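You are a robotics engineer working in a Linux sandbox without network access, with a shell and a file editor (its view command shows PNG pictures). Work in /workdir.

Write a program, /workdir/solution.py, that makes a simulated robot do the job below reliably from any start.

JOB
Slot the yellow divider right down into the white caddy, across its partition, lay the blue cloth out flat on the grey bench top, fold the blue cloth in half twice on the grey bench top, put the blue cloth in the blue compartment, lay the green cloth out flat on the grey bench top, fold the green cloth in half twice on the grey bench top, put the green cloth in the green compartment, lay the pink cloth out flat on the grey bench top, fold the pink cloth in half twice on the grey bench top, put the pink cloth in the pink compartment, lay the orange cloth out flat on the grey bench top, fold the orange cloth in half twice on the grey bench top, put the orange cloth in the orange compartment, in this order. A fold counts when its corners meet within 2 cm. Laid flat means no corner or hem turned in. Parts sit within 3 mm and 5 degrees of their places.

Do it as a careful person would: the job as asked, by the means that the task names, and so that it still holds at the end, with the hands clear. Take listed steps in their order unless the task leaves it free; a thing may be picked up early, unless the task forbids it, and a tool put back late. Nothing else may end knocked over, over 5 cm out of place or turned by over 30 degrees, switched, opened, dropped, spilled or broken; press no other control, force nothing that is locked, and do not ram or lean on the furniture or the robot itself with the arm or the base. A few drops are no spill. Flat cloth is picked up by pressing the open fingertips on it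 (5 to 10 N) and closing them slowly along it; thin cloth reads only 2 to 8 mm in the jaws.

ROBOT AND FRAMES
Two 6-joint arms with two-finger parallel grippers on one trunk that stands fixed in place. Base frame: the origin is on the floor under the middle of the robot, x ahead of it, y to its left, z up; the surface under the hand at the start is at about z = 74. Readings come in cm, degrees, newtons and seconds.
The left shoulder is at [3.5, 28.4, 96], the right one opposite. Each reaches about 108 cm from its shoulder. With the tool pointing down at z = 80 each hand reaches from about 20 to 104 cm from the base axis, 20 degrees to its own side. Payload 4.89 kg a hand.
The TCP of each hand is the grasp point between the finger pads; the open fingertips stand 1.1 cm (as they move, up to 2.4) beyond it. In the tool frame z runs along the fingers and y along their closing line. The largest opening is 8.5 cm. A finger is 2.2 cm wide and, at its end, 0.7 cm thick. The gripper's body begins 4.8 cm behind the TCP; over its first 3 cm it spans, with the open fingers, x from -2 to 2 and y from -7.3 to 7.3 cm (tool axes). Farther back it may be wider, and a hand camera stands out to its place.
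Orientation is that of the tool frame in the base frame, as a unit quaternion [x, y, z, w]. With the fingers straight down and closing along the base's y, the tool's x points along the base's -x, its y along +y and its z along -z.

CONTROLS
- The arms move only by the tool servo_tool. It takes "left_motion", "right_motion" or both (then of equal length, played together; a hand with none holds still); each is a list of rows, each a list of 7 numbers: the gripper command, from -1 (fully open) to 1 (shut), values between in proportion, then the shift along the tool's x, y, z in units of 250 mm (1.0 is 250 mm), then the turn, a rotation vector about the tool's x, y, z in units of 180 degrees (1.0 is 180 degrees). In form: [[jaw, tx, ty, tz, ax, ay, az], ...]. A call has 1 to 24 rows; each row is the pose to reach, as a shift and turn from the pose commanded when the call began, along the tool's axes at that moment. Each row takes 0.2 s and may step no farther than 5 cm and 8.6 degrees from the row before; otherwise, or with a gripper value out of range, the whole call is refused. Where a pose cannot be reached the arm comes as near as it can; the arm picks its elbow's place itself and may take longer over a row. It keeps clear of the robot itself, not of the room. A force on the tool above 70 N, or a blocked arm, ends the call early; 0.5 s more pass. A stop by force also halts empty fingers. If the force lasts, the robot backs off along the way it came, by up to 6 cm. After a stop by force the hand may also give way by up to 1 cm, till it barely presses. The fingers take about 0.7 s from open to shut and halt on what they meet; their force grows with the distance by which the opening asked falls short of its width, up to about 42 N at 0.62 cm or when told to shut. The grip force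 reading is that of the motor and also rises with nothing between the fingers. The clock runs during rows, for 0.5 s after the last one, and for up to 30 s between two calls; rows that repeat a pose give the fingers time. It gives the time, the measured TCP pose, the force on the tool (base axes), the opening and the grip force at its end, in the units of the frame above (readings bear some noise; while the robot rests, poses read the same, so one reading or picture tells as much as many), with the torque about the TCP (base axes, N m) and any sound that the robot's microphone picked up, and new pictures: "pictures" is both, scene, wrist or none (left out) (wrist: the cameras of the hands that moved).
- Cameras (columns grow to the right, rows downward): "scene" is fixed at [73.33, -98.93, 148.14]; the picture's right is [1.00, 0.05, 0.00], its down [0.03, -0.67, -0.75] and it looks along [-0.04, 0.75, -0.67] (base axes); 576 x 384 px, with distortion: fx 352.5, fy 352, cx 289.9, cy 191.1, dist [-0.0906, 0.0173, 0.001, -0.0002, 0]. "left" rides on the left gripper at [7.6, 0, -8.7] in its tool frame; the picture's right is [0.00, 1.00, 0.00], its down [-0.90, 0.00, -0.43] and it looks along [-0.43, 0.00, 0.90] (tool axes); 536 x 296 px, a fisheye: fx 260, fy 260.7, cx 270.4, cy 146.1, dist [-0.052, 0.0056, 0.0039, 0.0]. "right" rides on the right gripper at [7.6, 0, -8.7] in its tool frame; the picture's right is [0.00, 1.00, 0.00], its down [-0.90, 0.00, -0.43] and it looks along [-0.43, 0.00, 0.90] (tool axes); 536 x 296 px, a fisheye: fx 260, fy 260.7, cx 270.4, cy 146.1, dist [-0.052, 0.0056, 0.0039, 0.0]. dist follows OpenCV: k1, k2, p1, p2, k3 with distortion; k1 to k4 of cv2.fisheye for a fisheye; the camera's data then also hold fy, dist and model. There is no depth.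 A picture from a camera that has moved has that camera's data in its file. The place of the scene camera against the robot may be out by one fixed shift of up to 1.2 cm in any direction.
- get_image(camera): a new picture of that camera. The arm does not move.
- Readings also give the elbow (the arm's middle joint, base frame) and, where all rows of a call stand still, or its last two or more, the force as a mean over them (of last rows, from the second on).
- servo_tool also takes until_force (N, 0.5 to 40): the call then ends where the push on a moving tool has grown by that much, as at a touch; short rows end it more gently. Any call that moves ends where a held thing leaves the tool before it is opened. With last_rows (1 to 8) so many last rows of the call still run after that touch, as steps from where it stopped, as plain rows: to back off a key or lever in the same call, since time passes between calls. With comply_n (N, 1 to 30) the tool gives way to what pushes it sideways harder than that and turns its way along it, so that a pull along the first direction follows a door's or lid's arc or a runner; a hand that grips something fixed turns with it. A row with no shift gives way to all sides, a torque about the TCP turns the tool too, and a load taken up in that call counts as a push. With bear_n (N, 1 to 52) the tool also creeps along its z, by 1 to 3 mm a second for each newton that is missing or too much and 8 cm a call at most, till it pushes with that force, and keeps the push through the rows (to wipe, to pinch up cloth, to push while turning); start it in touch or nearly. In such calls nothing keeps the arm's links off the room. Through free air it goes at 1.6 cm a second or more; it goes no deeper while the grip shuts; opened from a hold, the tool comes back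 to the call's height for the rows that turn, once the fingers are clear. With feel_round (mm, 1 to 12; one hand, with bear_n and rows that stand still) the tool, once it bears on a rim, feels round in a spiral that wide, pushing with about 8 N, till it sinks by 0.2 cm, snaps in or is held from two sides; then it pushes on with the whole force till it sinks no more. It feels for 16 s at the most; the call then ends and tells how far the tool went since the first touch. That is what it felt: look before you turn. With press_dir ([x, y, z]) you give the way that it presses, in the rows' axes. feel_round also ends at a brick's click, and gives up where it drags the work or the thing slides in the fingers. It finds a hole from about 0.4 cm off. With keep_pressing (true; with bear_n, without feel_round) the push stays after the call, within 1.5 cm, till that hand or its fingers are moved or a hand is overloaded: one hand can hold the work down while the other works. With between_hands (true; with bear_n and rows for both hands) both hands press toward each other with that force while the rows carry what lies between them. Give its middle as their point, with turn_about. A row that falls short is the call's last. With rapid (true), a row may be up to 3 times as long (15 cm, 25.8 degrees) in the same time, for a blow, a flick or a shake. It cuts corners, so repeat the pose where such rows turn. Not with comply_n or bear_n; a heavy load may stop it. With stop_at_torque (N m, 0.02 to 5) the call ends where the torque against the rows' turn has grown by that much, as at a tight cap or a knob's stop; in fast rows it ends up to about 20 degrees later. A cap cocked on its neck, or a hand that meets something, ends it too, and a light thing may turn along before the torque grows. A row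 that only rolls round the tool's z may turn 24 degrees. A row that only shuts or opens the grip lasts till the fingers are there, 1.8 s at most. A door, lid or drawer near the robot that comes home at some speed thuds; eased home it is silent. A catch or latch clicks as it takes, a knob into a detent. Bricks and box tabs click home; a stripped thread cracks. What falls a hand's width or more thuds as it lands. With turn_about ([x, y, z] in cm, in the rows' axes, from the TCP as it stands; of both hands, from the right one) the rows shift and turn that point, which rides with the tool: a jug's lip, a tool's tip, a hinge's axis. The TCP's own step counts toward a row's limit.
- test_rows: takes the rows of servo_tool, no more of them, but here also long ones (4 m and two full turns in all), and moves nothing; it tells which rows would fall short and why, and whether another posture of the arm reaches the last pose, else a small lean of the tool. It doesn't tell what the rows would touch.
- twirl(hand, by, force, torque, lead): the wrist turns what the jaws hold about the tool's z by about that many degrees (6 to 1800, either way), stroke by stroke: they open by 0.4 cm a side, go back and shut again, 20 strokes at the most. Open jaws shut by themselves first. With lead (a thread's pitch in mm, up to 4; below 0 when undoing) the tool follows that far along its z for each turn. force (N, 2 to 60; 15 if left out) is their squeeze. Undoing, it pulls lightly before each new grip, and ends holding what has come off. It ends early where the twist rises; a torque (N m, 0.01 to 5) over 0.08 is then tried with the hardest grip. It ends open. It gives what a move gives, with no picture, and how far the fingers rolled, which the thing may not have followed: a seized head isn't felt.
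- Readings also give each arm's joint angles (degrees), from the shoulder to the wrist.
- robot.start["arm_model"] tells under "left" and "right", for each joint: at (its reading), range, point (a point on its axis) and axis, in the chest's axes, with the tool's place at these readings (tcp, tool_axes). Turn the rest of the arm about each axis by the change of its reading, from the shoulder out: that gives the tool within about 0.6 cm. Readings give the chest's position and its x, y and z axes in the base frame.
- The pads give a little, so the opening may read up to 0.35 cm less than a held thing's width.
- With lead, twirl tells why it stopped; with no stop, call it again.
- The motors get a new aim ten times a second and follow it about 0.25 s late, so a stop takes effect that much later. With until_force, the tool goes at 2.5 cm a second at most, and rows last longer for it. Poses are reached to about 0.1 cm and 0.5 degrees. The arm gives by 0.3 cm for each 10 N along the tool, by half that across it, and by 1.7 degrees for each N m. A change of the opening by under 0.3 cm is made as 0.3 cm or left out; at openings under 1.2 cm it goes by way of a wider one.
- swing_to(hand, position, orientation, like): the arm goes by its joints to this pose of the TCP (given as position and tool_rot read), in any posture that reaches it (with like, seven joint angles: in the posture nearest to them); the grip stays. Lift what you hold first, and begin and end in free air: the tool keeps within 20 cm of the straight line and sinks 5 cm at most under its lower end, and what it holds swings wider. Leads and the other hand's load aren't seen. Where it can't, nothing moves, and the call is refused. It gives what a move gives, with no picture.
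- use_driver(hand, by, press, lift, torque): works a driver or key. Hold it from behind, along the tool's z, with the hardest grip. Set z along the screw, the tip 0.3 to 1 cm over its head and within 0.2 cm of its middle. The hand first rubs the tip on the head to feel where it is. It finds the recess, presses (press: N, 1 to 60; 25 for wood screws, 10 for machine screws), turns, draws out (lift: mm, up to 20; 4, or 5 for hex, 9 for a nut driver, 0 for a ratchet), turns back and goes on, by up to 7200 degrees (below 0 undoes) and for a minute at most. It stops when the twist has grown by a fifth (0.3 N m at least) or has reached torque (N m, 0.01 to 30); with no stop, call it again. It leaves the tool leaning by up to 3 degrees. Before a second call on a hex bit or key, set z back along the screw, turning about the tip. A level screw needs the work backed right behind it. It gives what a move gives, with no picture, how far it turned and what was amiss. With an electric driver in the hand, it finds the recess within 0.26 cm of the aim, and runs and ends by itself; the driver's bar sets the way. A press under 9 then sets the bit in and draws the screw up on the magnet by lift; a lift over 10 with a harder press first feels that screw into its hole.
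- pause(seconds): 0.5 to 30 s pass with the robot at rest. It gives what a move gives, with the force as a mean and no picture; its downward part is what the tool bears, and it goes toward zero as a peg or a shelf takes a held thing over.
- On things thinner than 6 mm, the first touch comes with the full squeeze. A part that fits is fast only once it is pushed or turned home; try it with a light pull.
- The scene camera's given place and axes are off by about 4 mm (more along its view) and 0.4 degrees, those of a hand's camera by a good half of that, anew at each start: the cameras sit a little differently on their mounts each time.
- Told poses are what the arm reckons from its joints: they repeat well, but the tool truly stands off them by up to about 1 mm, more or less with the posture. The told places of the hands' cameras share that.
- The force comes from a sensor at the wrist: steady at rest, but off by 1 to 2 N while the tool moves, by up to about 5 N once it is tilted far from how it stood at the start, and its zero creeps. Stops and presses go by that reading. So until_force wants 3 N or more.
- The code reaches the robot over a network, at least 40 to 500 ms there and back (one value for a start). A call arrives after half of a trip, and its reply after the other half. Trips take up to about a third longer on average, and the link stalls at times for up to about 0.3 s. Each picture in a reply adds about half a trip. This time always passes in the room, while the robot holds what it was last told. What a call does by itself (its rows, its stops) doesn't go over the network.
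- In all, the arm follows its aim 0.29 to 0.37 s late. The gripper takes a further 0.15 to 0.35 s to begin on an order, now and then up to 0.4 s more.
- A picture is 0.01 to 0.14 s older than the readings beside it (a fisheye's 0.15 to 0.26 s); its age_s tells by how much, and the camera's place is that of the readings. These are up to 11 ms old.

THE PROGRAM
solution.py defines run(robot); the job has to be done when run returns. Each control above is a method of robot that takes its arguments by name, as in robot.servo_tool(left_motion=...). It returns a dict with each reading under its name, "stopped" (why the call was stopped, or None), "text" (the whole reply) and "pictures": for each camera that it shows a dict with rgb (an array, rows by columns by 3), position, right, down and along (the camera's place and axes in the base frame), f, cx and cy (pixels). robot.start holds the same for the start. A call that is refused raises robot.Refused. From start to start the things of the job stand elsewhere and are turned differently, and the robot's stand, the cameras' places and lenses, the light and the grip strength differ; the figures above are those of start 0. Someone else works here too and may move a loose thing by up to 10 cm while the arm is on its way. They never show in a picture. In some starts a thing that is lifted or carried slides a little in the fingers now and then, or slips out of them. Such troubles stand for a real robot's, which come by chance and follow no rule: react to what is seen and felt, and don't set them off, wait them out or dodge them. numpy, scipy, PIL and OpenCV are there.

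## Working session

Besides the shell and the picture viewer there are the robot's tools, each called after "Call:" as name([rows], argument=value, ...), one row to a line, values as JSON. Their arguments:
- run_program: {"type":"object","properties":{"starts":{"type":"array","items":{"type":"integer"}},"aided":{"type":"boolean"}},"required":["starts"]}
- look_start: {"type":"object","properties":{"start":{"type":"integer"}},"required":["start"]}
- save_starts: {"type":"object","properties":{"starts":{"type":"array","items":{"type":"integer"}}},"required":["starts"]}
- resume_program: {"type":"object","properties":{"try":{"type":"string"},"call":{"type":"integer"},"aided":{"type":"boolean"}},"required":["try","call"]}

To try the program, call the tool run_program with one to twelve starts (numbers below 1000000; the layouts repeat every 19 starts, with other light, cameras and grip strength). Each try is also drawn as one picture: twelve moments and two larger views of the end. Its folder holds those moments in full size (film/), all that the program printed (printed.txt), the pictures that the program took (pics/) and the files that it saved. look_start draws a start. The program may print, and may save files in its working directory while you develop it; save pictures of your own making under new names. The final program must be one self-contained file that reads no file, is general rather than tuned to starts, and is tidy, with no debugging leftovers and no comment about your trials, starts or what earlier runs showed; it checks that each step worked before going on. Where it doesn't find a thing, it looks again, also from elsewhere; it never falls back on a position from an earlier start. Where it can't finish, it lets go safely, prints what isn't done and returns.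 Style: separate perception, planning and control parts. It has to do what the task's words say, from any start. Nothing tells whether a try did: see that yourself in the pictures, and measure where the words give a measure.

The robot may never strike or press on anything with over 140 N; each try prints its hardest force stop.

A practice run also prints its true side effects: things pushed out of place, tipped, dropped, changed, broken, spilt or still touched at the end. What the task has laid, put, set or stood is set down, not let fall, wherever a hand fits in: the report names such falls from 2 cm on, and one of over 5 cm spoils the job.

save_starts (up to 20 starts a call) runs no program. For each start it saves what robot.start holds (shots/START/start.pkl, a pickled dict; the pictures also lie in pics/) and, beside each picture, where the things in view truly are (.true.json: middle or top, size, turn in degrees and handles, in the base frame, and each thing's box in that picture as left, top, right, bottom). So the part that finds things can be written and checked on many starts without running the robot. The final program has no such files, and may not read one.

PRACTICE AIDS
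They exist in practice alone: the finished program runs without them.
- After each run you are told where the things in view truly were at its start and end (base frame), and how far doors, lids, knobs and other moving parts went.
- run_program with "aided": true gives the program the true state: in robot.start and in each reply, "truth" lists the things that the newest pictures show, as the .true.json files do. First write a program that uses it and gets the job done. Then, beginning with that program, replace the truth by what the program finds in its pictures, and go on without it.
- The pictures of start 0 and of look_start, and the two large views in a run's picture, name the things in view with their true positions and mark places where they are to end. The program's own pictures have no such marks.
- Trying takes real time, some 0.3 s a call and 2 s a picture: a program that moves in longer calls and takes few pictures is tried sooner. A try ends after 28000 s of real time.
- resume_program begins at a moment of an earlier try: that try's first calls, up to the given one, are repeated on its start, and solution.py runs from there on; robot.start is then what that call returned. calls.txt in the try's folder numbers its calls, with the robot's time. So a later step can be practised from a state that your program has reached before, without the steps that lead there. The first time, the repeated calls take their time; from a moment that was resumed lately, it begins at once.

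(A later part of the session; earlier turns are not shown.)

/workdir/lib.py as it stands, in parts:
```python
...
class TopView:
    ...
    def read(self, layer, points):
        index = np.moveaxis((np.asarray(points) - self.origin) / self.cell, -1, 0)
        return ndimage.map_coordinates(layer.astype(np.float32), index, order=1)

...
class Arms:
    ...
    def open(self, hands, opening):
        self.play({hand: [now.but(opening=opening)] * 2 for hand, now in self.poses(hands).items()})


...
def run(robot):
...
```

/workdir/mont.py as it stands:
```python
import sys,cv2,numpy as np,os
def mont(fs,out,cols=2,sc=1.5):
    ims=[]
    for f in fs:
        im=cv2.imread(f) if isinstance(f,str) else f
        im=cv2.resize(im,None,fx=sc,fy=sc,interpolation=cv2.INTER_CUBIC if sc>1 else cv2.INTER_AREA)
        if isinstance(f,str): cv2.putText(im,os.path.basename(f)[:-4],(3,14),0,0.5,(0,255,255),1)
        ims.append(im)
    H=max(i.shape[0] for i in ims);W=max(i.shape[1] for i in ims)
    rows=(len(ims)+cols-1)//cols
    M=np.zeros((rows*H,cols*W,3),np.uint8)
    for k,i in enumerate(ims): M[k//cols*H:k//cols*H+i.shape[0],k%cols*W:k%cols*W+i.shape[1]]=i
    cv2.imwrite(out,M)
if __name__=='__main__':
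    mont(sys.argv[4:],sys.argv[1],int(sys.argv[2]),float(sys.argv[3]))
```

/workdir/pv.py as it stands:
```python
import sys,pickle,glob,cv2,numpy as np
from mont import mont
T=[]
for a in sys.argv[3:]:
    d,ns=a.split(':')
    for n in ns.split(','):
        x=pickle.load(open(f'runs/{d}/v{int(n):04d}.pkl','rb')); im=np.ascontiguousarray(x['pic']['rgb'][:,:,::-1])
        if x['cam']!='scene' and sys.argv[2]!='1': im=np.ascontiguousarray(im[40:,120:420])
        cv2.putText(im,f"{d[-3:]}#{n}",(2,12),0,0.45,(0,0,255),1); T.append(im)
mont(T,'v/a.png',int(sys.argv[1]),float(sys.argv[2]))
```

Call:
run_program(starts=[209,210,211,212,213,215,216,218,220,222,226,227], aided=true)

```text
start 209: the program ran to its end; ended at 186 s after 78 calls; force stops 0; side effects: none; picture: runs/030_start209/film.png
truly, at the start (base frame, cm): yellow divider middle [64.0, -21.0, 77.2], turned -90.0 degrees; blue cloth middle [54.8, 20.2, 75.8], its own corners [[59.8, 21.9, 74.1], [52.1, 24.3, 74.1], [45.1, 11.2, 74.3], [65.0, 14.9, 74.1]], 36% lying open; grey bench top top [70.0, -12.7, 74.0], turned -90.0 degrees; blue compartment top [55.6, -33.6, 74.4], turned -90.0 degrees; green cloth middle [74.4, 30.7, 75.7], its own corners [[78.0, 31.1, 74.1], [74.8, 24.8, 74.1], [80.7, 28.3, 77.3], [77.4, 41.4, 74.1]], 24% lying open; green compartment top [55.6, -50.4, 74.4], turned -90.0 degrees; pink cloth middle [86.8, 13.5, 75.4], its own corners [[82.6, 21.9, 74.1], [83.2, 12.2, 74.1], [92.4, 2.2, 74.1], [97.4, 11.3, 74.5]], 29% lying open; pink compartment top [72.4, -33.6, 74.4], turned -90.0 degrees; orange cloth middle [86.2, -12.5, 75.5], its own corners [[84.2, -3.5, 74.1], [90.4, -11.4, 74.1], [91.0, -22.7, 74.5], [74.4, -9.6, 74.1]], 38% lying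 open; orange compartment top [72.4, -50.4, 74.4], turned -90.0 degrees; white cloth caddy middle [64.0, -42.0, 76.0], turned -90.0 degrees; divider stand middle [64.0, -21.0, 75.1], turned -90.0 degrees
truly, at the end (base frame, cm): yellow divider middle [64.0, -21.0, 77.2], turned -90.0 degrees; blue cloth middle [56.1, -32.6, 74.9], its own corners [[49.9, -26.7, 74.7], [50.5, -25.8, 75.6], [51.1, -25.7, 75.7], [51.6, -26.5, 74.5]], 27% lying open; grey bench top top [70.0, -12.7, 74.0], turned -90.0 degrees; blue compartment top [55.6, -33.6, 74.4], turned -90.0 degrees; green cloth middle [74.4, 30.7, 75.7], its own corners [[78.0, 31.1, 74.1], [74.8, 24.8, 74.1], [80.7, 28.2, 77.2], [77.4, 41.4, 74.1]], 24% lying open; green compartment top [55.6, -50.4, 74.4], turned -90.0 degrees; pink cloth middle [86.8, 13.5, 75.3], its own corners [[82.6, 21.9, 74.1], [83.2, 12.2, 74.1], [92.4, 2.2, 74.1], [97.4, 11.3, 74.5]], 29% lying open; pink compartment top [72.4, -33.6, 74.4], turned -90.0 degrees; orange cloth middle [86.2, -12.5, 75.5], its own corners [[84.2, -3.4, 74.1], [90.4, -11.4, 74.1], [91.0, -22.7, 74.5], [74.4, -9.6, 74.1]], 38% lying open; orange compartment top [72.4, -50.4, 74.4], turned -90.0 degrees; white cloth caddy middle [64.0, -42.0, 76.0], turned -90.0 degrees; divider stand middle [64.0, -21.0, 75.1], turned -90.0 degrees

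start 210: the program ran to its end; ended at 50 s after 21 calls; force stops 0; side effects: cloth blue is still touched; picture: runs/030_start210/film.png
truly, at the start (base frame, cm): yellow divider middle [64.0, -16.0, 77.2], turned -90.0 degrees; blue cloth middle [54.8, 25.2, 75.8], its own corners [[59.8, 26.9, 74.1], [52.1, 29.3, 74.1], [45.1, 16.2, 74.3], [65.0, 19.9, 74.1]], 36% lying open; grey bench top top [70.0, -7.7, 74.0], turned -90.0 degrees; blue compartment top [55.6, -28.6, 74.4], turned -90.0 degrees; green cloth middle [74.2, 36.4, 75.7], its own corners [[77.2, 35.9, 74.1], [71.4, 27.7, 76.2], [79.7, 33.1, 78.0], [76.8, 47.6, 74.1]], 25% lying open; green compartment top [55.6, -45.4, 74.4], turned -90.0 degrees; pink cloth middle [90.0, 17.8, 75.4], its own corners [[85.2, 23.8, 74.1], [84.4, 16.0, 74.1], [97.6, 8.1, 74.1], [98.3, 11.3, 74.2]], 26% lying open; pink compartment top [72.4, -28.6, 74.4], turned -90.0 degrees; orange cloth middle [86.2, -7.5, 75.5], its own corners [[84.2, 1.5, 74.1], [90.4, -6.4, 74.1], [91.0, -17.7, 74.5], [74.4, -4.6, 74.1]], 38% lying open; orange compartment top [72.4, -45.4, 74.4], turned -90.0 degrees; divider stand middle [64.0, -16.0, 75.1], turned -90.0 degrees; white cloth caddy middle [64.0, -37.0, 76.0], turned -90.0 degrees
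truly, at the end (base frame, cm): yellow divider middle [64.0, -16.0, 77.2], turned -90.0 degrees; blue cloth middle [54.9, 24.7, 75.9], its own corners [[60.0, 27.2, 74.1], [51.5, 28.6, 74.1], [45.4, 17.8, 75.7], [65.5, 19.1, 74.1]], 38% lying open; grey bench top top [70.0, -7.7, 74.0], turned -90.0 degrees; blue compartment top [55.6, -28.6, 74.4], turned -90.0 degrees; green cloth middle [74.2, 36.4, 75.7], its own corners [[77.2, 35.9, 74.1], [71.4, 27.7, 76.2], [79.7, 33.1, 78.0], [76.8, 47.6, 74.1]], 25% lying open; green compartment top [55.6, -45.4, 74.4], turned -90.0 degrees; pink cloth middle [90.0, 17.8, 75.4], its own corners [[85.2, 23.8, 74.1], [84.4, 16.0, 74.1], [97.6, 8.1, 74.1], [98.3, 11.3, 74.2]], 26% lying open; pink compartment top [72.4, -28.6, 74.4], turned -90.0 degrees; orange cloth middle [86.2, -7.5, 75.5], its own corners [[84.2, 1.5, 74.1], [90.4, -6.4, 74.1], [91.0, -17.7, 74.5], [74.4, -4.6, 74.1]], 38% lying open; orange compartment top [72.4, -45.4, 74.4], turned -90.0 degrees; divider stand middle [64.0, -16.0, 75.1], turned -90.0 degrees

start 211: the program ran to its end; ended at 178 s after 72 calls; force stops 0; side effects: none; picture: runs/030_start211/film.png
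truly, at the start (base frame, cm): yellow divider middle [59.0, -21.0, 77.2], turned -90.0 degrees; blue cloth middle [49.8, 20.2, 75.8], its own corners [[54.8, 21.9, 74.1], [47.1, 24.3, 74.1], [40.1, 11.2, 74.3], [60.0, 14.9, 74.1]], 36% lying open; grey bench top top [65.0, -12.7, 74.0], turned -90.0 degrees; blue compartment top [50.6, -33.6, 74.4], turned -90.0 degrees; green cloth middle [69.5, 30.8, 75.8], its own corners [[71.9, 30.5, 74.1], [69.9, 24.2, 74.3], [74.8, 31.1, 78.0], [73.6, 40.7, 74.1]], 22% lying open; green compartment top [50.6, -50.4, 74.4], turned -90.0 degrees; pink cloth middle [82.7, 11.2, 75.4], its own corners [[78.9, 18.0, 74.1], [79.5, 10.2, 74.1], [89.2, -0.3, 74.1], [80.2, 9.1, 75.0]], 22% lying open; pink compartment top [67.4, -33.6, 74.4], turned -90.0 degrees; orange cloth middle [81.2, -12.5, 75.5], its own corners [[79.2, -3.5, 74.1], [85.4, -11.4, 74.1], [86.0, -22.7, 74.5], [69.4, -9.6, 74.1]], 38% lying open; orange compartment top [67.4, -50.4, 74.4], turned -90.0 degrees; divider stand middle [59.0, -21.0, 75.1], turned -90.0 degrees; white cloth caddy middle [59.0, -42.0, 76.0], turned -90.0 degrees
truly, at the end (base frame, cm): yellow divider middle [59.0, -21.0, 77.2], turned -90.0 degrees; blue cloth middle [51.2, -32.9, 74.8], its own corners [[45.3, -26.3, 74.8], [45.1, -27.5, 75.7], [45.0, -27.3, 76.0], [45.7, -26.8, 74.6]], 27% lying open; grey bench top top [65.0, -12.7, 74.0], turned -90.0 degrees; blue compartment top [50.6, -33.6, 74.4], turned -90.0 degrees; green cloth middle [69.5, 30.8, 75.8], its own corners [[71.9, 30.5, 74.1], [69.9, 24.2, 74.3], [74.8, 31.1, 78.0], [73.6, 40.7, 74.1]], 22% lying open; green compartment top [50.6, -50.4, 74.4], turned -90.0 degrees; pink cloth middle [82.7, 11.2,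 75.4], its own corners [[78.9, 18.0, 74.1], [79.5, 10.2, 74.1], [89.2, -0.3, 74.1], [80.2, 9.1, 75.0]], 22% lying open; pink compartment top [67.4, -33.6, 74.4], turned -90.0 degrees; orange cloth middle [81.2, -12.5, 75.5], its own corners [[79.2, -3.5, 74.1], [85.4, -11.4, 74.1], [86.0, -22.7, 74.5], [69.4, -9.6, 74.1]], 38% lying open; orange compartment top [67.4, -50.4, 74.4], turned -90.0 degrees; divider stand middle [59.0, -21.0, 75.1], turned -90.0 degrees; white cloth caddy middle [59.0, -42.0, 76.0], turned -90.0 degrees

start 212: the program ran to its end; ended at 143 s after 54 calls; force stops 0; side effects: cloth blue is still touched; picture: runs/030_start212/film.png
truly, at the start (base frame, cm): yellow divider middle [49.0, -21.0, 77.2], turned -90.0 degrees; blue cloth middle [39.7, 20.2, 75.8], its own corners [[44.8, 21.9, 74.1], [37.1, 24.3, 74.1], [30.1, 11.2, 74.3], [50.0, 14.9, 74.1]], 36% lying open; grey bench top top [55.0, -12.7, 74.0], turned -90.0 degrees; blue compartment top [40.6, -33.6, 74.4], turned -90.0 degrees; green cloth middle [60.5, 28.4, 75.6], its own corners [[64.4, 20.8, 74.1], [68.2, 32.6, 75.7], [51.0, 37.6, 74.1], [49.9, 19.9, 76.7]], 46% lying open; green compartment top [40.6, -50.4, 74.4], turned -90.0 degrees; pink cloth middle [67.0, 11.4, 75.5], its own corners [[63.3, 19.5, 74.1], [63.6, 12.1, 74.1], [72.3, -0.1, 74.1], [75.3, 4.7, 74.8]], 24% lying open; pink compartment top [57.4, -33.6, 74.4], turned -90.0 degrees; orange cloth middle [71.2, -12.5, 75.5], its own corners [[69.2, -3.4, 74.1], [75.4, -11.4, 74.1], [76.0, -22.7, 74.5], [59.4, -9.6, 74.1]], 38% lying open; orange compartment top [57.4, -50.4, 74.4], turned -90.0 degrees; white cloth caddy middle [49.0, -42.0, 76.0], turned -90.0 degrees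; divider stand middle [49.0, -21.0, 75.1], turned -90.0 degrees
truly, at the end (base frame, cm): yellow divider middle [49.0, -21.0, 77.2], turned -90.0 degrees; blue cloth middle [33.5, 2.9, 83.4], its own corners [[32.8, 9.7, 78.2], [31.2, 8.6, 78.6], [30.6, 8.9, 79.1], [36.1, 9.1, 78.0]], 9% lying open; grey bench top top [55.0, -12.7, 74.0], turned -90.0 degrees; blue compartment top [40.6, -33.6, 74.4], turned -90.0 degrees; green cloth middle [60.5, 28.3, 75.5], its own corners [[64.4, 20.8, 74.1], [68.2, 32.6, 75.7], [50.9, 37.7, 74.1], [49.7, 18.7, 74.6]], 49% lying open; green compartment top [40.6, -50.4, 74.4], turned -90.0 degrees; pink cloth middle [67.0, 11.3, 75.4], its own corners [[63.3, 19.5, 74.1], [63.6, 12.1, 74.1], [72.2, -0.1, 74.1], [74.8, 3.9, 74.8]], 24% lying open; pink compartment top [57.4, -33.6, 74.4], turned -90.0 degrees; orange cloth middle [71.2, -12.5, 75.5], its own corners [[69.2, -3.4, 74.1], [75.4, -11.4, 74.1], [76.0, -22.7, 74.5], [59.4, -9.6, 74.1]], 38% lying open; orange compartment top [57.4, -50.4, 74.4], turned -90.0 degrees; divider stand middle [49.0, -21.0, 75.1], turned -90.0 degrees

start 213: the program ran to its end; ended at 133 s after 54 calls; force stops 0; side effects: cloth blue is still touched; picture: runs/030_start213/film.png
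truly, at the start (base frame, cm): yellow divider middle [54.0, -21.0, 77.2], turned -90.0 degrees; blue cloth middle [44.7, 20.2, 75.8], its own corners [[49.8, 21.9, 74.1], [42.1, 24.3, 74.1], [35.1, 11.2, 74.3], [55.0, 14.9, 74.1]], 36% lying open; grey bench top top [60.0, -12.7, 74.0], turned -90.0 degrees; blue compartment top [45.6, -33.6, 74.4], turned -90.0 degrees; green cloth middle [64.0, 30.7, 75.8], its own corners [[67.1, 31.2, 74.1], [64.9, 24.2, 74.1], [69.5, 27.5, 77.5], [69.0, 39.3, 74.1]], 23% lying open; green compartment top [45.6, -50.4, 74.4], turned -90.0 degrees; pink cloth middle [78.2, 12.8, 75.4], its own corners [[73.9, 19.5, 74.1], [71.7, 11.4, 74.1], [84.6, 2.1, 74.1], [87.1, 7.4, 74.5]], 29% lying open; pink compartment top [62.4, -33.6, 74.4], turned -90.0 degrees; orange cloth middle [76.2, -12.5, 75.5], its own corners [[74.2, -3.4, 74.1], [80.4, -11.4, 74.1], [81.0, -22.7, 74.5], [64.4, -9.6, 74.1]], 38% lying open; orange compartment top [62.4, -50.4, 74.4], turned -90.0 degrees; white cloth caddy middle [54.0, -42.0, 76.0], turned -90.0 degrees; divider stand middle [54.0, -21.0, 75.1], turned -90.0 degrees
truly, at the end (base frame, cm): yellow divider middle [54.0, -21.0, 77.2], turned -90.0 degrees; blue cloth middle [31.1, 6.6, 83.0], its own corners [[33.7, 10.3, 75.4], [30.1, 12.9, 77.9], [29.9, 12.8, 77.9], [34.8, 10.5, 77.0]], 9% lying open; grey bench top top [60.0, -12.7, 74.0], turned -90.0 degrees; blue compartment top [45.6, -33.6, 74.4], turned -90.0 degrees; green cloth middle [64.0, 30.7, 75.8], its own corners [[67.1, 31.2, 74.1], [64.9, 24.2, 74.1], [69.5, 27.5, 77.5], [69.0, 39.3, 74.1]], 23% lying open; green compartment top [45.6, -50.4, 74.4], turned -90.0 degrees; pink cloth middle [78.3, 12.8, 75.3], its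 own corners [[73.9, 19.5, 74.1], [71.7, 11.5, 74.1], [84.6, 2.1, 74.1], [87.1, 7.4, 74.5]], 29% lying open; pink compartment top [62.4, -33.6, 74.4], turned -90.0 degrees; orange cloth middle [76.2, -12.5, 75.5], its own corners [[74.2, -3.4, 74.1], [80.4, -11.4, 74.1], [81.0, -22.7, 74.5], [64.4, -9.6, 74.1]], 38% lying open; orange compartment top [62.4, -50.4, 74.4], turned -90.0 degrees; divider stand middle [54.0, -21.0, 75.1], turned -90.0 degrees

start 215: the program ran to its end; ended at 182 s after 73 calls; force stops 0; side effects: none; picture: runs/030_start215/film.png
truly, at the start (base frame, cm): yellow divider middle [64.0, -11.0, 77.2], turned -90.0 degrees; blue cloth middle [54.8, 30.2, 75.8], its own corners [[59.8, 31.9, 74.1], [52.1, 34.3, 74.1], [45.1, 21.2, 74.3], [65.0, 24.9, 74.1]], 36% lying open; grey bench top top [70.0, -2.7, 74.0], turned -90.0 degrees; blue compartment top [55.6, -23.6, 74.4], turned -90.0 degrees; green cloth middle [74.6, 41.8, 75.8], its own corners [[77.4, 41.0, 74.1], [74.8, 34.7, 75.9], [80.1, 39.5, 77.0], [76.5, 53.4, 74.1]], 23% lying open; green compartment top [55.6, -40.4, 74.4], turned -90.0 degrees; pink cloth middle [87.3, 23.2, 75.5], its own corners [[83.5, 29.7, 74.1], [82.3, 21.4, 74.1], [92.1, 11.0, 74.1], [97.1, 23.5, 74.5]], 30% lying open; pink compartment top [72.4, -23.6, 74.4], turned -90.0 degrees; orange cloth middle [86.2, -2.5, 75.5], its own corners [[84.2, 6.5, 74.1], [90.4, -1.4, 74.1], [91.0, -12.7, 74.5], [74.4, 0.4, 74.1]], 38% lying open; orange compartment top [72.4, -40.4, 74.4], turned -90.0 degrees; divider stand middle [64.0, -11.0, 75.1], turned -90.0 degrees; white cloth caddy middle [64.0, -32.0, 76.0], turned -90.0 degrees
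truly, at the end (base frame, cm): yellow divider middle [64.0, -11.0, 77.2], turned -90.0 degrees; blue cloth middle [55.9, -22.3, 74.8], its own corners [[50.8, -15.5, 75.4], [50.5, -16.0, 75.6], [50.5, -16.4, 75.6], [50.2, -16.1, 74.8]], 25% lying open; grey bench top top [70.0, -2.7, 74.0], turned -90.0 degrees; blue compartment top [55.6, -23.6, 74.4], turned -90.0 degrees; green cloth middle [74.6, 41.8, 75.8], its own corners [[77.4, 41.0, 74.1], [74.8, 34.7, 75.9], [80.1, 39.5, 77.0], [76.5, 53.4, 74.1]], 23% lying open; green compartment top [55.6, -40.4, 74.4], turned -90.0 degrees; pink cloth middle [87.4, 23.2, 75.5], its own corners [[83.5, 29.7, 74.1], [82.3, 21.4, 74.1], [92.1, 11.0, 74.1], [97.1, 23.5, 74.5]], 30% lying open; pink compartment top [72.4, -23.6, 74.4], turned -90.0 degrees; orange cloth middle [86.2, -2.5, 75.5], its own corners [[84.2, 6.6, 74.1], [90.4, -1.4, 74.1], [91.0, -12.7, 74.5], [74.4, 0.4, 74.1]], 38% lying open; orange compartment top [72.4, -40.4, 74.4], turned -90.0 degrees; white cloth caddy middle [64.0, -32.0, 76.0], turned -90.0 degrees; divider stand middle [64.0, -11.0, 75.1], turned -90.0 degrees

start 216: the program ran to its end; ended at 180 s after 77 calls; force stops 0; side effects: none; picture: runs/030_start216/film.png
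truly, at the start (base frame, cm): yellow divider middle [69.0, -21.0, 77.2], turned -90.0 degrees; blue cloth middle [59.8, 20.2, 75.8], its own corners [[64.8, 21.9, 74.1], [57.1, 24.3, 74.1], [50.1, 11.2, 74.3], [70.0, 14.9, 74.1]], 36% lying open; grey bench top top [75.0, -12.7, 74.0], turned -90.0 degrees; blue compartment top [60.6, -33.6, 74.4], turned -90.0 degrees; green cloth middle [78.9, 31.6, 75.9], its own corners [[82.5, 31.7, 74.1], [79.4, 25.6, 77.6], [84.2, 27.3, 76.5], [82.5, 41.9, 74.1]], 23% lying open; green compartment top [60.6, -50.4, 74.4], turned -90.0 degrees; pink cloth middle [89.5, 9.6, 75.3], its own corners [[85.5, 15.8, 74.3], [85.7, 7.3, 74.1], [94.9, -1.4, 74.1], [100.4, 7.4, 74.3]], 29% lying open; pink compartment top [77.4, -33.6, 74.4], turned -90.0 degrees; orange cloth middle [91.2, -12.5, 75.5], its own corners [[89.2, -3.5, 74.1], [95.4, -11.4, 74.1], [96.0, -22.7, 74.5], [79.4, -9.6, 74.1]], 38% lying open; orange compartment top [77.4, -50.4, 74.4], turned -90.0 degrees; white cloth caddy middle [69.0, -42.0, 76.0], turned -90.0 degrees; divider stand middle [69.0, -21.0, 75.1], turned -90.0 degrees
truly, at the end (base frame, cm): yellow divider middle [69.0, -21.0, 77.2], turned -90.0 degrees; blue cloth middle [60.7, -33.1, 74.9], its own corners [[53.0, -29.2, 75.4], [55.0, -27.0, 75.7], [54.5, -27.0, 75.9], [54.4, -28.2, 74.6]], 27% lying open; grey bench top top [75.0, -12.7, 74.0], turned -90.0 degrees; blue compartment top [60.6, -33.6, 74.4], turned -90.0 degrees; green cloth middle [78.9, 31.6, 75.9], its own corners [[82.5, 31.7, 74.1], [79.4, 25.6, 77.6], [84.2, 27.3, 76.5], [82.5, 41.9, 74.1]], 23% lying open; green compartment top [60.6, -50.4, 74.4], turned -90.0 degrees; pink cloth middle [89.5, 9.6, 75.3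], its own corners [[85.5, 15.8, 74.3], [85.7, 7.3, 74.1], [94.9, -1.4, 74.1], [100.4, 7.4, 74.3]], 29% lying open; pink compartment top [77.4, -33.6, 74.4], turned -90.0 degrees; orange cloth middle [91.2, -12.5, 75.5], its own corners [[89.2, -3.4, 74.1], [95.4, -11.4, 74.1], [96.0, -22.7, 74.5], [79.4, -9.6, 74.1]], 38% lying open; orange compartment top [77.4, -50.4, 74.4], turned -90.0 degrees; white cloth caddy middle [69.0, -42.0, 76.0], turned -90.0 degrees; divider stand middle [69.0, -21.0, 75.1], turned -90.0 degrees

start 218: the program ran to its end; ended at 195 s after 81 calls; force stops 0; side effects: none; picture: runs/030_start218/film.png
truly, at the start (base frame, cm): yellow divider middle [54.0, -16.0, 77.2], turned -90.0 degrees; blue cloth middle [44.8, 25.2, 75.8], its own corners [[49.8, 26.9, 74.1], [42.1, 29.3, 74.1], [35.1, 16.2, 74.3], [55.0, 19.9, 74.1]], 36% lying open; grey bench top top [60.0, -7.7, 74.0], turned -90.0 degrees; blue compartment top [45.6, -28.6, 74.4], turned -90.0 degrees; green cloth middle [63.8, 36.5, 75.6], its own corners [[67.5, 36.3, 74.1], [65.3, 29.6, 74.3], [69.4, 35.0, 77.9], [67.6, 46.0, 74.1]], 23% lying open; green compartment top [45.6, -45.4, 74.4], turned -90.0 degrees; pink cloth middle [76.7, 16.8, 75.6], its own corners [[73.0, 23.8, 74.1], [71.7, 15.9, 74.1], [82.7, 5.8, 74.1], [85.5, 11.7, 75.4]], 24% lying open; pink compartment top [62.4, -28.6, 74.4], turned -90.0 degrees; orange cloth middle [76.2, -7.5, 75.5], its own corners [[74.2, 1.5, 74.1], [80.4, -6.4, 74.1], [81.0, -17.7, 74.5], [64.4, -4.6, 74.1]], 38% lying open; orange compartment top [62.4, -45.4, 74.4], turned -90.0 degrees; white cloth caddy middle [54.0, -37.0, 76.0], turned -90.0 degrees; divider stand middle [54.0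, -16.0, 75.1], turned -90.0 degrees
truly, at the end (base frame, cm): yellow divider middle [54.0, -16.0, 77.2], turned -90.0 degrees; blue cloth middle [53.4, 13.0, 74.5], its own corners [[47.4, 19.4, 74.1], [48.4, 19.3, 75.5], [48.6, 19.4, 75.6], [48.7, 20.0, 74.1]], 26% lying open; grey bench top top [60.0, -7.7, 74.0], turned -90.0 degrees; blue compartment top [45.6, -28.6, 74.4], turned -90.0 degrees; green cloth middle [63.8, 36.5, 75.6], its own corners [[67.5, 36.3, 74.1], [65.3, 29.6, 74.3], [69.4, 35.0, 77.9], [67.6, 46.0, 74.1]], 23% lying open; green compartment top [45.6, -45.4, 74.4], turned -90.0 degrees; pink cloth middle [76.8, 16.9, 75.5], its own corners [[73.0, 23.8, 74.1], [71.8, 16.2, 74.1], [82.7, 5.8, 74.1], [85.6, 11.7, 75.3]], 25% lying open; pink compartment top [62.4, -28.6, 74.4], turned -90.0 degrees; orange cloth middle [76.2, -7.5, 75.5], its own corners [[74.2, 1.6, 74.1], [80.4, -6.4, 74.1], [81.0, -17.7, 74.5], [64.4, -4.6, 74.1]], 38% lying open; orange compartment top [62.4, -45.4, 74.4], turned -90.0 degrees; divider stand middle [54.0, -16.0, 75.1], turned -90.0 degrees

start 220: the program ran to its end; ended at 189 s after 75 calls; force stops 0; side effects: none; picture: runs/030_start220/film.png
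truly, at the start (base frame, cm): yellow divider middle [64.0, -26.0, 77.2], turned -90.0 degrees; blue cloth middle [54.7, 15.2, 75.8], its own corners [[59.8, 16.9, 74.1], [52.1, 19.4, 74.1], [45.1, 6.2, 74.3], [65.0, 9.9, 74.1]], 36% lying open; grey bench top top [70.0, -17.7, 74.0], turned -90.0 degrees; blue compartment top [55.6, -38.6, 74.4], turned -90.0 degrees; green cloth middle [74.5, 26.7, 75.8], its own corners [[77.3, 26.2, 74.1], [75.3, 19.3, 74.4], [79.8, 23.8, 78.0], [75.1, 38.8, 74.1]], 23% lying open; green compartment top [55.6, -55.4, 74.4], turned -90.0 degrees; pink cloth middle [85.3, 7.6, 75.2], its own corners [[81.3, 14.0, 74.1], [80.4, 6.9, 74.1], [90.2, -4.0, 74.1], [94.1, 2.7, 75.3]], 25% lying open; pink compartment top [72.4, -38.6, 74.4], turned -90.0 degrees; orange cloth middle [86.2, -17.5, 75.5], its own corners [[84.2, -8.4, 74.1], [90.4, -16.4, 74.1], [91.0, -27.7, 74.5], [74.4, -14.6, 74.1]], 38% lying open; orange compartment top [72.4, -55.4, 74.4], turned -90.0 degrees; divider stand middle [64.0, -26.0, 75.1], turned -90.0 degrees; white cloth caddy middle [64.0, -47.0, 76.0], turned -90.0 degrees
truly, at the end (base frame, cm): yellow divider middle [64.0, -26.0, 77.2], turned -90.0 degrees; blue cloth middle [56.0, -37.6, 74.8], its own corners [[49.1, -32.2, 75.0], [50.1, -31.4, 75.9], [51.2, -30.5, 75.9], [49.9, -32.1, 74.5]], 28% lying open; grey bench top top [70.0, -17.7, 74.0], turned -90.0 degrees; blue compartment top [55.6, -38.6, 74.4], turned -90.0 degrees; green cloth middle [74.5, 26.7, 75.8], its own corners [[77.3, 26.2, 74.1], [75.3, 19.3, 74.4], [79.8, 23.8, 78.0], [75.1, 38.8, 74.1]], 23% lying open; green compartment top [55.6, -55.4, 74.4], turned -90.0 degrees; pink cloth middle [85.3, 7.6, 75.2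], its own corners [[81.3, 14.0, 74.1], [80.4, 6.9, 74.1], [90.2, -4.0, 74.1], [94.1, 2.7, 75.2]], 26% lying open; pink compartment top [72.4, -38.6, 74.4], turned -90.0 degrees; orange cloth middle [86.2, -17.5, 75.5], its own corners [[84.2, -8.4, 74.1], [90.4, -16.4, 74.1], [91.0, -27.7, 74.5], [74.4, -14.6, 74.1]], 38% lying open; orange compartment top [72.4, -55.4, 74.4], turned -90.0 degrees; white cloth caddy middle [64.0, -47.0, 76.0], turned -90.0 degrees; divider stand middle [64.0, -26.0, 75.1], turned -90.0 degrees

start 222: the program ran to its end; ended at 201 s after 73 calls; force stops 0; side effects: none; picture: runs/030_start222/film.png
truly, at the start (base frame, cm): yellow divider middle [69.0, -16.0, 77.2], turned -90.0 degrees; blue cloth middle [59.7, 25.2, 75.8], its own corners [[64.8, 26.9, 74.1], [57.1, 29.4, 74.1], [50.1, 16.2, 74.3], [70.0, 19.9, 74.1]], 36% lying open; grey bench top top [75.0, -7.7, 74.0], turned -90.0 degrees; blue compartment top [60.6, -28.6, 74.4], turned -90.0 degrees; green cloth middle [78.7, 36.3, 75.7], its own corners [[82.2, 36.0, 74.1], [80.5, 29.7, 74.4], [83.6, 34.7, 79.4], [82.6, 47.0, 74.1]], 27% lying open; green compartment top [60.6, -45.4, 74.4], turned -90.0 degrees; pink cloth middle [92.3, 18.5, 75.3], its own corners [[86.2, 22.8, 74.3], [85.2, 16.6, 74.1], [100.9, 10.0, 74.1], [101.8, 12.9, 74.2]], 27% lying open; pink compartment top [77.4, -28.6, 74.4], turned -90.0 degrees; orange cloth middle [91.2, -7.5, 75.5], its own corners [[89.2, 1.6, 74.1], [95.4, -6.4, 74.1], [96.0, -17.7, 74.5], [79.4, -4.6, 74.1]], 38% lying open; orange compartment top [77.4, -45.4, 74.4], turned -90.0 degrees; white cloth caddy middle [69.0, -37.0, 76.0], turned -90.0 degrees; divider stand middle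 [69.0, -16.0, 75.1], turned -90.0 degrees
truly, at the end (base frame, cm): yellow divider middle [69.0, -16.0, 77.2], turned -90.0 degrees; blue cloth middle [60.8, -27.4, 74.8], its own corners [[55.3, -20.6, 75.0], [55.1, -21.8, 75.8], [55.0, -21.6, 76.2], [54.7, -21.4, 74.9]], 25% lying open; grey bench top top [75.0, -7.7, 74.0], turned -90.0 degrees; blue compartment top [60.6, -28.6, 74.4], turned -90.0 degrees; green cloth middle [78.7, 36.3, 75.7], its own corners [[82.2, 36.0, 74.1], [80.5, 29.7, 74.4], [83.6, 34.7, 79.4], [82.6, 47.0, 74.1]], 27% lying open; green compartment top [60.6, -45.4, 74.4], turned -90.0 degrees; pink cloth middle [92.3, 18.5, 75.3], its own corners [[86.2, 22.8, 74.3], [85.2, 16.6, 74.1], [100.9, 10.0, 74.1], [101.8, 12.9, 74.2]], 27% lying open; pink compartment top [77.4, -28.6, 74.4], turned -90.0 degrees; orange cloth middle [91.2, -7.5, 75.5], its own corners [[89.2, 1.6, 74.1], [95.4, -6.4, 74.1], [96.0, -17.7, 74.5], [79.4, -4.6, 74.1]], 38% lying open; orange compartment top [77.4, -45.4, 74.4], turned -90.0 degrees; white cloth caddy middle [69.0, -37.0, 76.0], turned -90.0 degrees; divider stand middle [69.0, -16.0, 75.1], turned -90.0 degrees

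start 226: the program ran to its end; ended at 208 s after 82 calls; force stops 0; side effects: none; picture: runs/030_start226/film.png
truly, at the start (base frame, cm): yellow divider middle [54.0, -26.0, 77.2], turned -90.0 degrees; blue cloth middle [44.8, 15.2, 75.8], its own corners [[49.8, 16.9, 74.1], [42.1, 19.3, 74.1], [35.1, 6.2, 74.3], [55.0, 9.9, 74.1]], 36% lying open; grey bench top top [60.0, -17.7, 74.0], turned -90.0 degrees; blue compartment top [45.6, -38.6, 74.4], turned -90.0 degrees; green cloth middle [70.9, 23.4, 75.6], its own corners [[75.9, 22.5, 74.1], [68.7, 16.3, 74.1], [75.5, 20.4, 76.1], [79.1, 30.3, 74.1]], 25% lying open; green compartment top [45.6, -55.4, 74.4], turned -90.0 degrees; pink cloth middle [74.9, 4.0, 75.2], its own corners [[70.5, 10.0, 74.2], [66.8, 4.4, 74.1], [80.3, -7.6, 74.3], [82.1, -4.0, 74.2]], 28% lying open; pink compartment top [62.4, -38.6, 74.4], turned -90.0 degrees; orange cloth middle [76.2, -17.5, 75.5], its own corners [[74.2, -8.5, 74.1], [80.4, -16.4, 74.1], [81.0, -27.7, 74.5], [64.4, -14.6, 74.1]], 38% lying open; orange compartment top [62.4, -55.4, 74.4], turned -90.0 degrees; white cloth caddy middle [54.0, -47.0, 76.0], turned -90.0 degrees; divider stand middle [54.0, -26.0, 75.1], turned -90.0 degrees
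truly, at the end (base frame, cm): yellow divider middle [54.0, -26.0, 77.2], turned -90.0 degrees; blue cloth middle [46.0, -37.8, 74.9], its own corners [[38.7, -33.7, 74.9], [40.0, -31.7, 75.5], [39.6, -31.7, 75.6], [40.1, -32.6, 74.5]], 27% lying open; grey bench top top [60.0, -17.7, 74.0], turned -90.0 degrees; blue compartment top [45.6, -38.6, 74.4], turned -90.0 degrees; green cloth middle [70.9, 23.4, 75.6], its own corners [[75.9, 22.4, 74.1], [68.8, 16.3, 74.1], [75.5, 20.5, 76.1], [79.1, 30.3, 74.1]], 25% lying open; green compartment top [45.6, -55.4, 74.4], turned -90.0 degrees; pink cloth middle [74.9, 4.0, 75.1], its own corners [[70.5, 10.0, 74.2], [66.8, 4.4, 74.1], [80.3, -7.6, 74.3], [82.1, -4.0, 74.2]], 28% lying open; pink compartment top [62.4, -38.6, 74.4], turned -90.0 degrees; orange cloth middle [76.2, -17.5, 75.5], its own corners [[74.2, -8.5, 74.1], [80.4, -16.4, 74.1], [81.0, -27.7, 74.5], [64.4, -14.6, 74.1]], 38% lying open; orange compartment top [62.4, -55.4, 74.4], turned -90.0 degrees; white cloth caddy middle [54.0, -47.0, 76.0], turned -90.0 degrees; divider stand middle [54.0, -26.0, 75.1], turned -90.0 degrees

start 227: the program ran to its end; ended at 189 s after 75 calls; force stops 0; side effects: none; picture: runs/030_start227/film.png
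truly, at the start (base frame, cm): yellow divider middle [69.0, -31.0, 77.2], turned -90.0 degrees; blue cloth middle [59.8, 10.2, 75.8], its own corners [[64.8, 11.9, 74.1], [57.1, 14.4, 74.1], [50.1, 1.2, 74.3], [70.0, 4.9, 74.1]], 36% lying open; grey bench top top [75.0, -22.7, 74.0], turned -90.0 degrees; blue compartment top [60.6, -43.6, 74.4], turned -90.0 degrees; green cloth middle [78.9, 21.3, 75.7], its own corners [[82.6, 21.0, 74.1], [79.7, 14.3, 74.1], [84.7, 22.3, 79.0], [82.0, 32.5, 74.1]], 26% lying open; green compartment top [60.6, -60.4, 74.4], turned -90.0 degrees; pink cloth middle [90.8, 3.2, 75.5], its own corners [[84.7, 9.0, 74.5], [80.3, 3.9, 74.1], [98.4, -5.8, 74.1], [101.1, 4.2, 74.3]], 35% lying open; pink compartment top [77.4, -43.6, 74.4], turned -90.0 degrees; orange cloth middle [91.2, -22.5, 75.5], its own corners [[89.2, -13.4, 74.1], [95.4, -21.4, 74.1], [96.0, -32.7, 74.5], [79.5, -19.6, 74.1]], 38% lying open; orange compartment top [77.4, -60.4, 74.4], turned -90.0 degrees; divider stand middle [69.0, -31.0, 75.1], turned -90.0 degrees; white cloth caddy middle [69.0, -52.0, 76.0], turned -90.0 degrees
truly, at the end (base frame, cm): yellow divider middle [69.0, -31.0, 77.2], turned -90.0 degrees; blue cloth middle [61.5, -42.8, 75.0], its own corners [[53.9, -39.8, 74.8], [55.5, -36.9, 75.2], [57.0, -35.5, 75.5], [57.5, -35.8, 74.7]], 27% lying open; grey bench top top [75.0, -22.7, 74.0], turned -90.0 degrees; blue compartment top [60.6, -43.6, 74.4], turned -90.0 degrees; green cloth middle [78.9, 21.3, 75.7], its own corners [[82.6, 21.0, 74.1], [79.7, 14.3, 74.1], [84.7, 22.3, 79.0], [82.0, 32.5, 74.1]], 26% lying open; green compartment top [60.6, -60.4, 74.4], turned -90.0 degrees; pink cloth middle [90.7, 3.2, 75.4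], its own corners [[84.7, 9.0, 74.5], [79.8, 4.7, 74.1], [98.4, -5.8, 74.1], [101.1, 4.2, 74.3]], 35% lying open; pink compartment top [77.4, -43.6, 74.4], turned -90.0 degrees; orange cloth middle [91.2, -22.5, 75.5], its own corners [[89.2, -13.4, 74.1], [95.4, -21.4, 74.1], [96.0, -32.7, 74.5], [79.5, -19.6, 74.1]], 38% lying open; orange compartment top [77.4, -60.4, 74.4], turned -90.0 degrees; white cloth caddy middle [69.0, -52.0, 76.0], turned -90.0 degrees; divider stand middle [69.0, -31.0, 75.1], turned -90.0 degrees
```

```bash
cd /workdir; for d in runs/030_*; do echo -n "${d: -3} "; grep -h "^RES" $d/log.txt | sed -E "s/len \[[^]]*\]//" | cut -c4-200; done; tail -5 runs/030_start210/log.txt | cut -c1-250; tail -3 runs/030_start212/log.txt | cut -c1-300;  tail -3 runs/030_start213/log.txt | cut -c1-300
```

```text
209  {'g': 1.4} 46 p.17/.32 h.17/.32  hang [8.8 11.0 12.5 8.9] MAX 4.7 long[0.9 1.6 -1.7] lat[-1.0 -2.6 0.8] z[1.1 1.0 0.1 1.1] E2.1 top 2.0
    stow [[0.43]] MAX 1.7 long[0.6 1.2 -0.5] lat[-0.1 -1.0 -0.8] z[1.7 1.6 0.7 0.5]
210  solution.py", line 1288, in check_hold     raise Trouble("the fingers hold nothing") <run_path>.Trouble: the fingers hold nothing 
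211  {'w': 6.6, 'mid': 3.0} 50 p.59/.36 q8.48/.88 h8.48/.88  hang [10.1 10.5 10.9 8.8] MAX 2.4 long[0.0 -0.0 -1.9] lat[-0.3 0.6 1.2] z[1.5 1.2 0.3 0.4] E1.1 top 2.1
    stow [[0.41]] MAX 1.2 long[-0.1 -0.3 -0.7] lat[-0.2 1.0 0.5] z[2.0 1.7 0.8 0.6]
212  ^^^^^^^^^   File "solution.py", line 1244, in follow     raise Trouble(stopped) <run_path>.Trouble: a hand fell short of its goal 
213  ^^^^^^^^^   File "solution.py", line 1244, in follow     raise Trouble(stopped) <run_path>.Trouble: a hand fell short of its goal 
215  {'w': 5.3, 'mid': 3.4} 51 p.64/.43 q8.50/.52 h8.50/.48  hang [10.4 10.3 10.5 10.1] MAX 0.6 long[-0.2 -0.2 -0.4] lat[0.4 0.3 -0.2] z[1.0 1.2 0.3 0.1] E-0.2 top 1.9
    stow [[0.36]] MAX 0.9 long[-0.0 -0.3 0.3] lat[0.4 0.9 0.3] z[1.6 1.6 1.4 0.8]
216  {'w': 6.6, 'mid': 3.0} 50 p.40/.49 q8.48/.43 h8.48/.40  hang [10.3 10.3 12.3 9.9] MAX 2.5 long[-0.1 1.4 -0.2] lat[-0.3 -2.1 -1.6] z[1.6 1.2 0.1 0.1] E1.2 top 1.8
    stow [[0.32]] MAX 3.0 long[-0.5 1.5 0.1] lat[-0.0 -2.2 -1.2] z[1.9 1.7 1.4 0.6]
218  {'g': 1.4} 51 p.24/.64 h.24/.64  hang [8.9 8.7 10.3 9.2] MAX 1.5 long[-0.2 0.5 -0.9] lat[0.1 0.3 0.9] z[1.5 1.4 0.1 0.1] E0.3 top 2.2
 solution.py", line 1288, in check_hold     raise Trouble("the fingers hold nothing") <run_path>.Trouble: the fingers hold nothing 
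220  {'g': 1.4} 47 p.21/.48 h.21/.48  hang [8.8 9.3 11.6 9.2] MAX 3.3 long[0.2 1.3 -1.2] lat[-0.5 -1.5 0.6] z[1.2 1.1 0.2 0.1] E0.8 top 1.8
    stow [[0.37]] MAX 2.7 long[1.1 2.1 1.3] lat[-0.9 -1.7 -1.6] z[1.9 1.9 1.0 0.5]
222  {'w': 5.3, 'mid': 3.4} 51 p.56/.65 q8.50/.68 h8.50/.36  hang [10.1 10.4 10.8 10.1] MAX 0.7 long[0.1 0.4 0.5] lat[-0.3 0.3 -0.3] z[2.1 1.3 0.4 0.3] E-0.3 top 2.1
    stow [[0.4]] MAX 1.2 long[-0.1 -0.3 0.3] lat[-0.2 1.0 0.2] z[2.2 1.8 1.0 0.9]
226  {'w': 6.6, 'mid': 3.0} 60 p.48/.48 q8.50/.48 h8.50/.33  hang [10.0 9.7 12.4 9.9] MAX 2.7 long[-0.3 1.3 -0.6] lat[0.0 -2.2 -1.1] z[1.1 1.0 0.3 0.1] E1.4 top 2.2
    stow [[0.33]] MAX 2.4 long[-0.4 0.9 -0.5] lat[-0.0 -2.0 -0.9] z[1.6 1.5 0.9 0.5]
227  {'g': 1.4} 47 p.21/.53 h.21/.53  hang [8.7 11.4 13.2 8.4] MAX 9.3 long[1.5 1.9 -2.5] lat[-2.5 -6.4 1.8] z[0.6 0.5 0.1 0.4] E4.2 top 2.8
    stow [[0.48]] MAX 5.4 long[1.5 3.1 -0.5] lat[-1.4 -4.3 -0.3] z[1.5 1.2 0.8 0.7]
  #19 43s t=39.0 pinch>travel>follow | l [62.0, 20.6, 76.64] F[-3.2, -1.3, 5.6] w3.68 g0.9 | r [47.96, 18.12, 76.54] F[0.3, 0.0, 2.2] w3.6 g0.1
  #20 66s t=47.6 spread>spread>pinch>shut | l [61.99, 20.67, 76.76] F[-2.88, -1.15, 8.31] w0.52 g2.7 | r [48.0, 18.16, 76.64] F[-0.47, 1.04, 7.14] w0.32 g3.2
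  #21 72s t=49.5 spread>spread>pinch | l [61.93, 20.65, 79.43] F[-1.7, -1.6, 0.0] w0.0 g17.1 | r [48.04, 18.15, 79.25] F[0.2, 0.5, -0.5] w0.29 g1.9 >> ['stopped in row 5 (left hand): the held thing left the tool; the commanded pose is now the measure
W [0.0, 0.29]
RES solution.py", line 1288, in check_hold     raise Trouble("the fingers hold nothing") <run_path>.Trouble: the fingers hold nothing 
  #53 361s t=141.5 trial>follow | l [35.1, 8.77, 88.72] F[4.6, 2.0, -1.2] w0.29 g26.2 | r [34.74, -2.47, 89.25] F[-0.9, -0.1, 0.2] w0.4 g25.4
  #54 366s t=142.7 trial>follow>arrive | l [35.03, 8.64, 88.69] F[1.5, -3.2, -1.5] w0.29 g25.4 | r [32.65, -2.45, 89.35] F[2.2, 4.9, 0.5] w0.4 g26.0
RES ^^^^^^^^^   File "solution.py", line 1244, in follow     raise Trouble(stopped) <run_path>.Trouble: a hand fell short of its goal 
  #53 317s t=132.3 trial>follow | l [33.1, 13.61, 88.58] F[-1.9, 0.1, -0.8] w0.15 g26.7 | r [31.64, 1.97, 89.51] F[0.5, 0.0, -0.4] w0.41 g26.7
  #54 320s t=133.2 trial>follow>arrive | l [33.13, 13.61, 88.58] F[-1.5, 0.3, -0.6] w0.15 g27.0 | r [30.33, 1.95, 89.64] F[0.2, 0.2, -0.2] w0.41 g26.6
RES ^^^^^^^^^   File "solution.py", line 1244, in follow     raise Trouble(stopped) <run_path>.Trouble: a hand fell short of its goal 
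```

```bash
cd /workdir; cat > lk.sh <<'E'
#!/bin/bash
# lk.sh RUN pattern starts... -> args for pv.py
r=$1; p=$2; shift; shift
for s in "$@"; do echo -n "${r}_start$s:$(grep -E "^  #[0-9]+ ($p)" runs/${r}_start$s/log.txt | sed -E 's/^  #([0-9]+).*/\1/' | paste -sd,) "; done
E
chmod +x lk.sh; python3 - <<'E'
import re,subprocess
args=[]
for s in (215,222,211,216,226):
    L=open(f'runs/030_start{s}/log.txt').read()
    ns=re.findall(r'#(\d+) trial>look',L); last=[n for n in re.findall(r'#(\d+) see_cloth>look_down>look_from>look',L)][-1]
    args.append(f"030_start{s}:"+",".join(ns+[last]))
subprocess.run(['python3','pv.py','3','1']+args)
E
```

```text
(no output)
```

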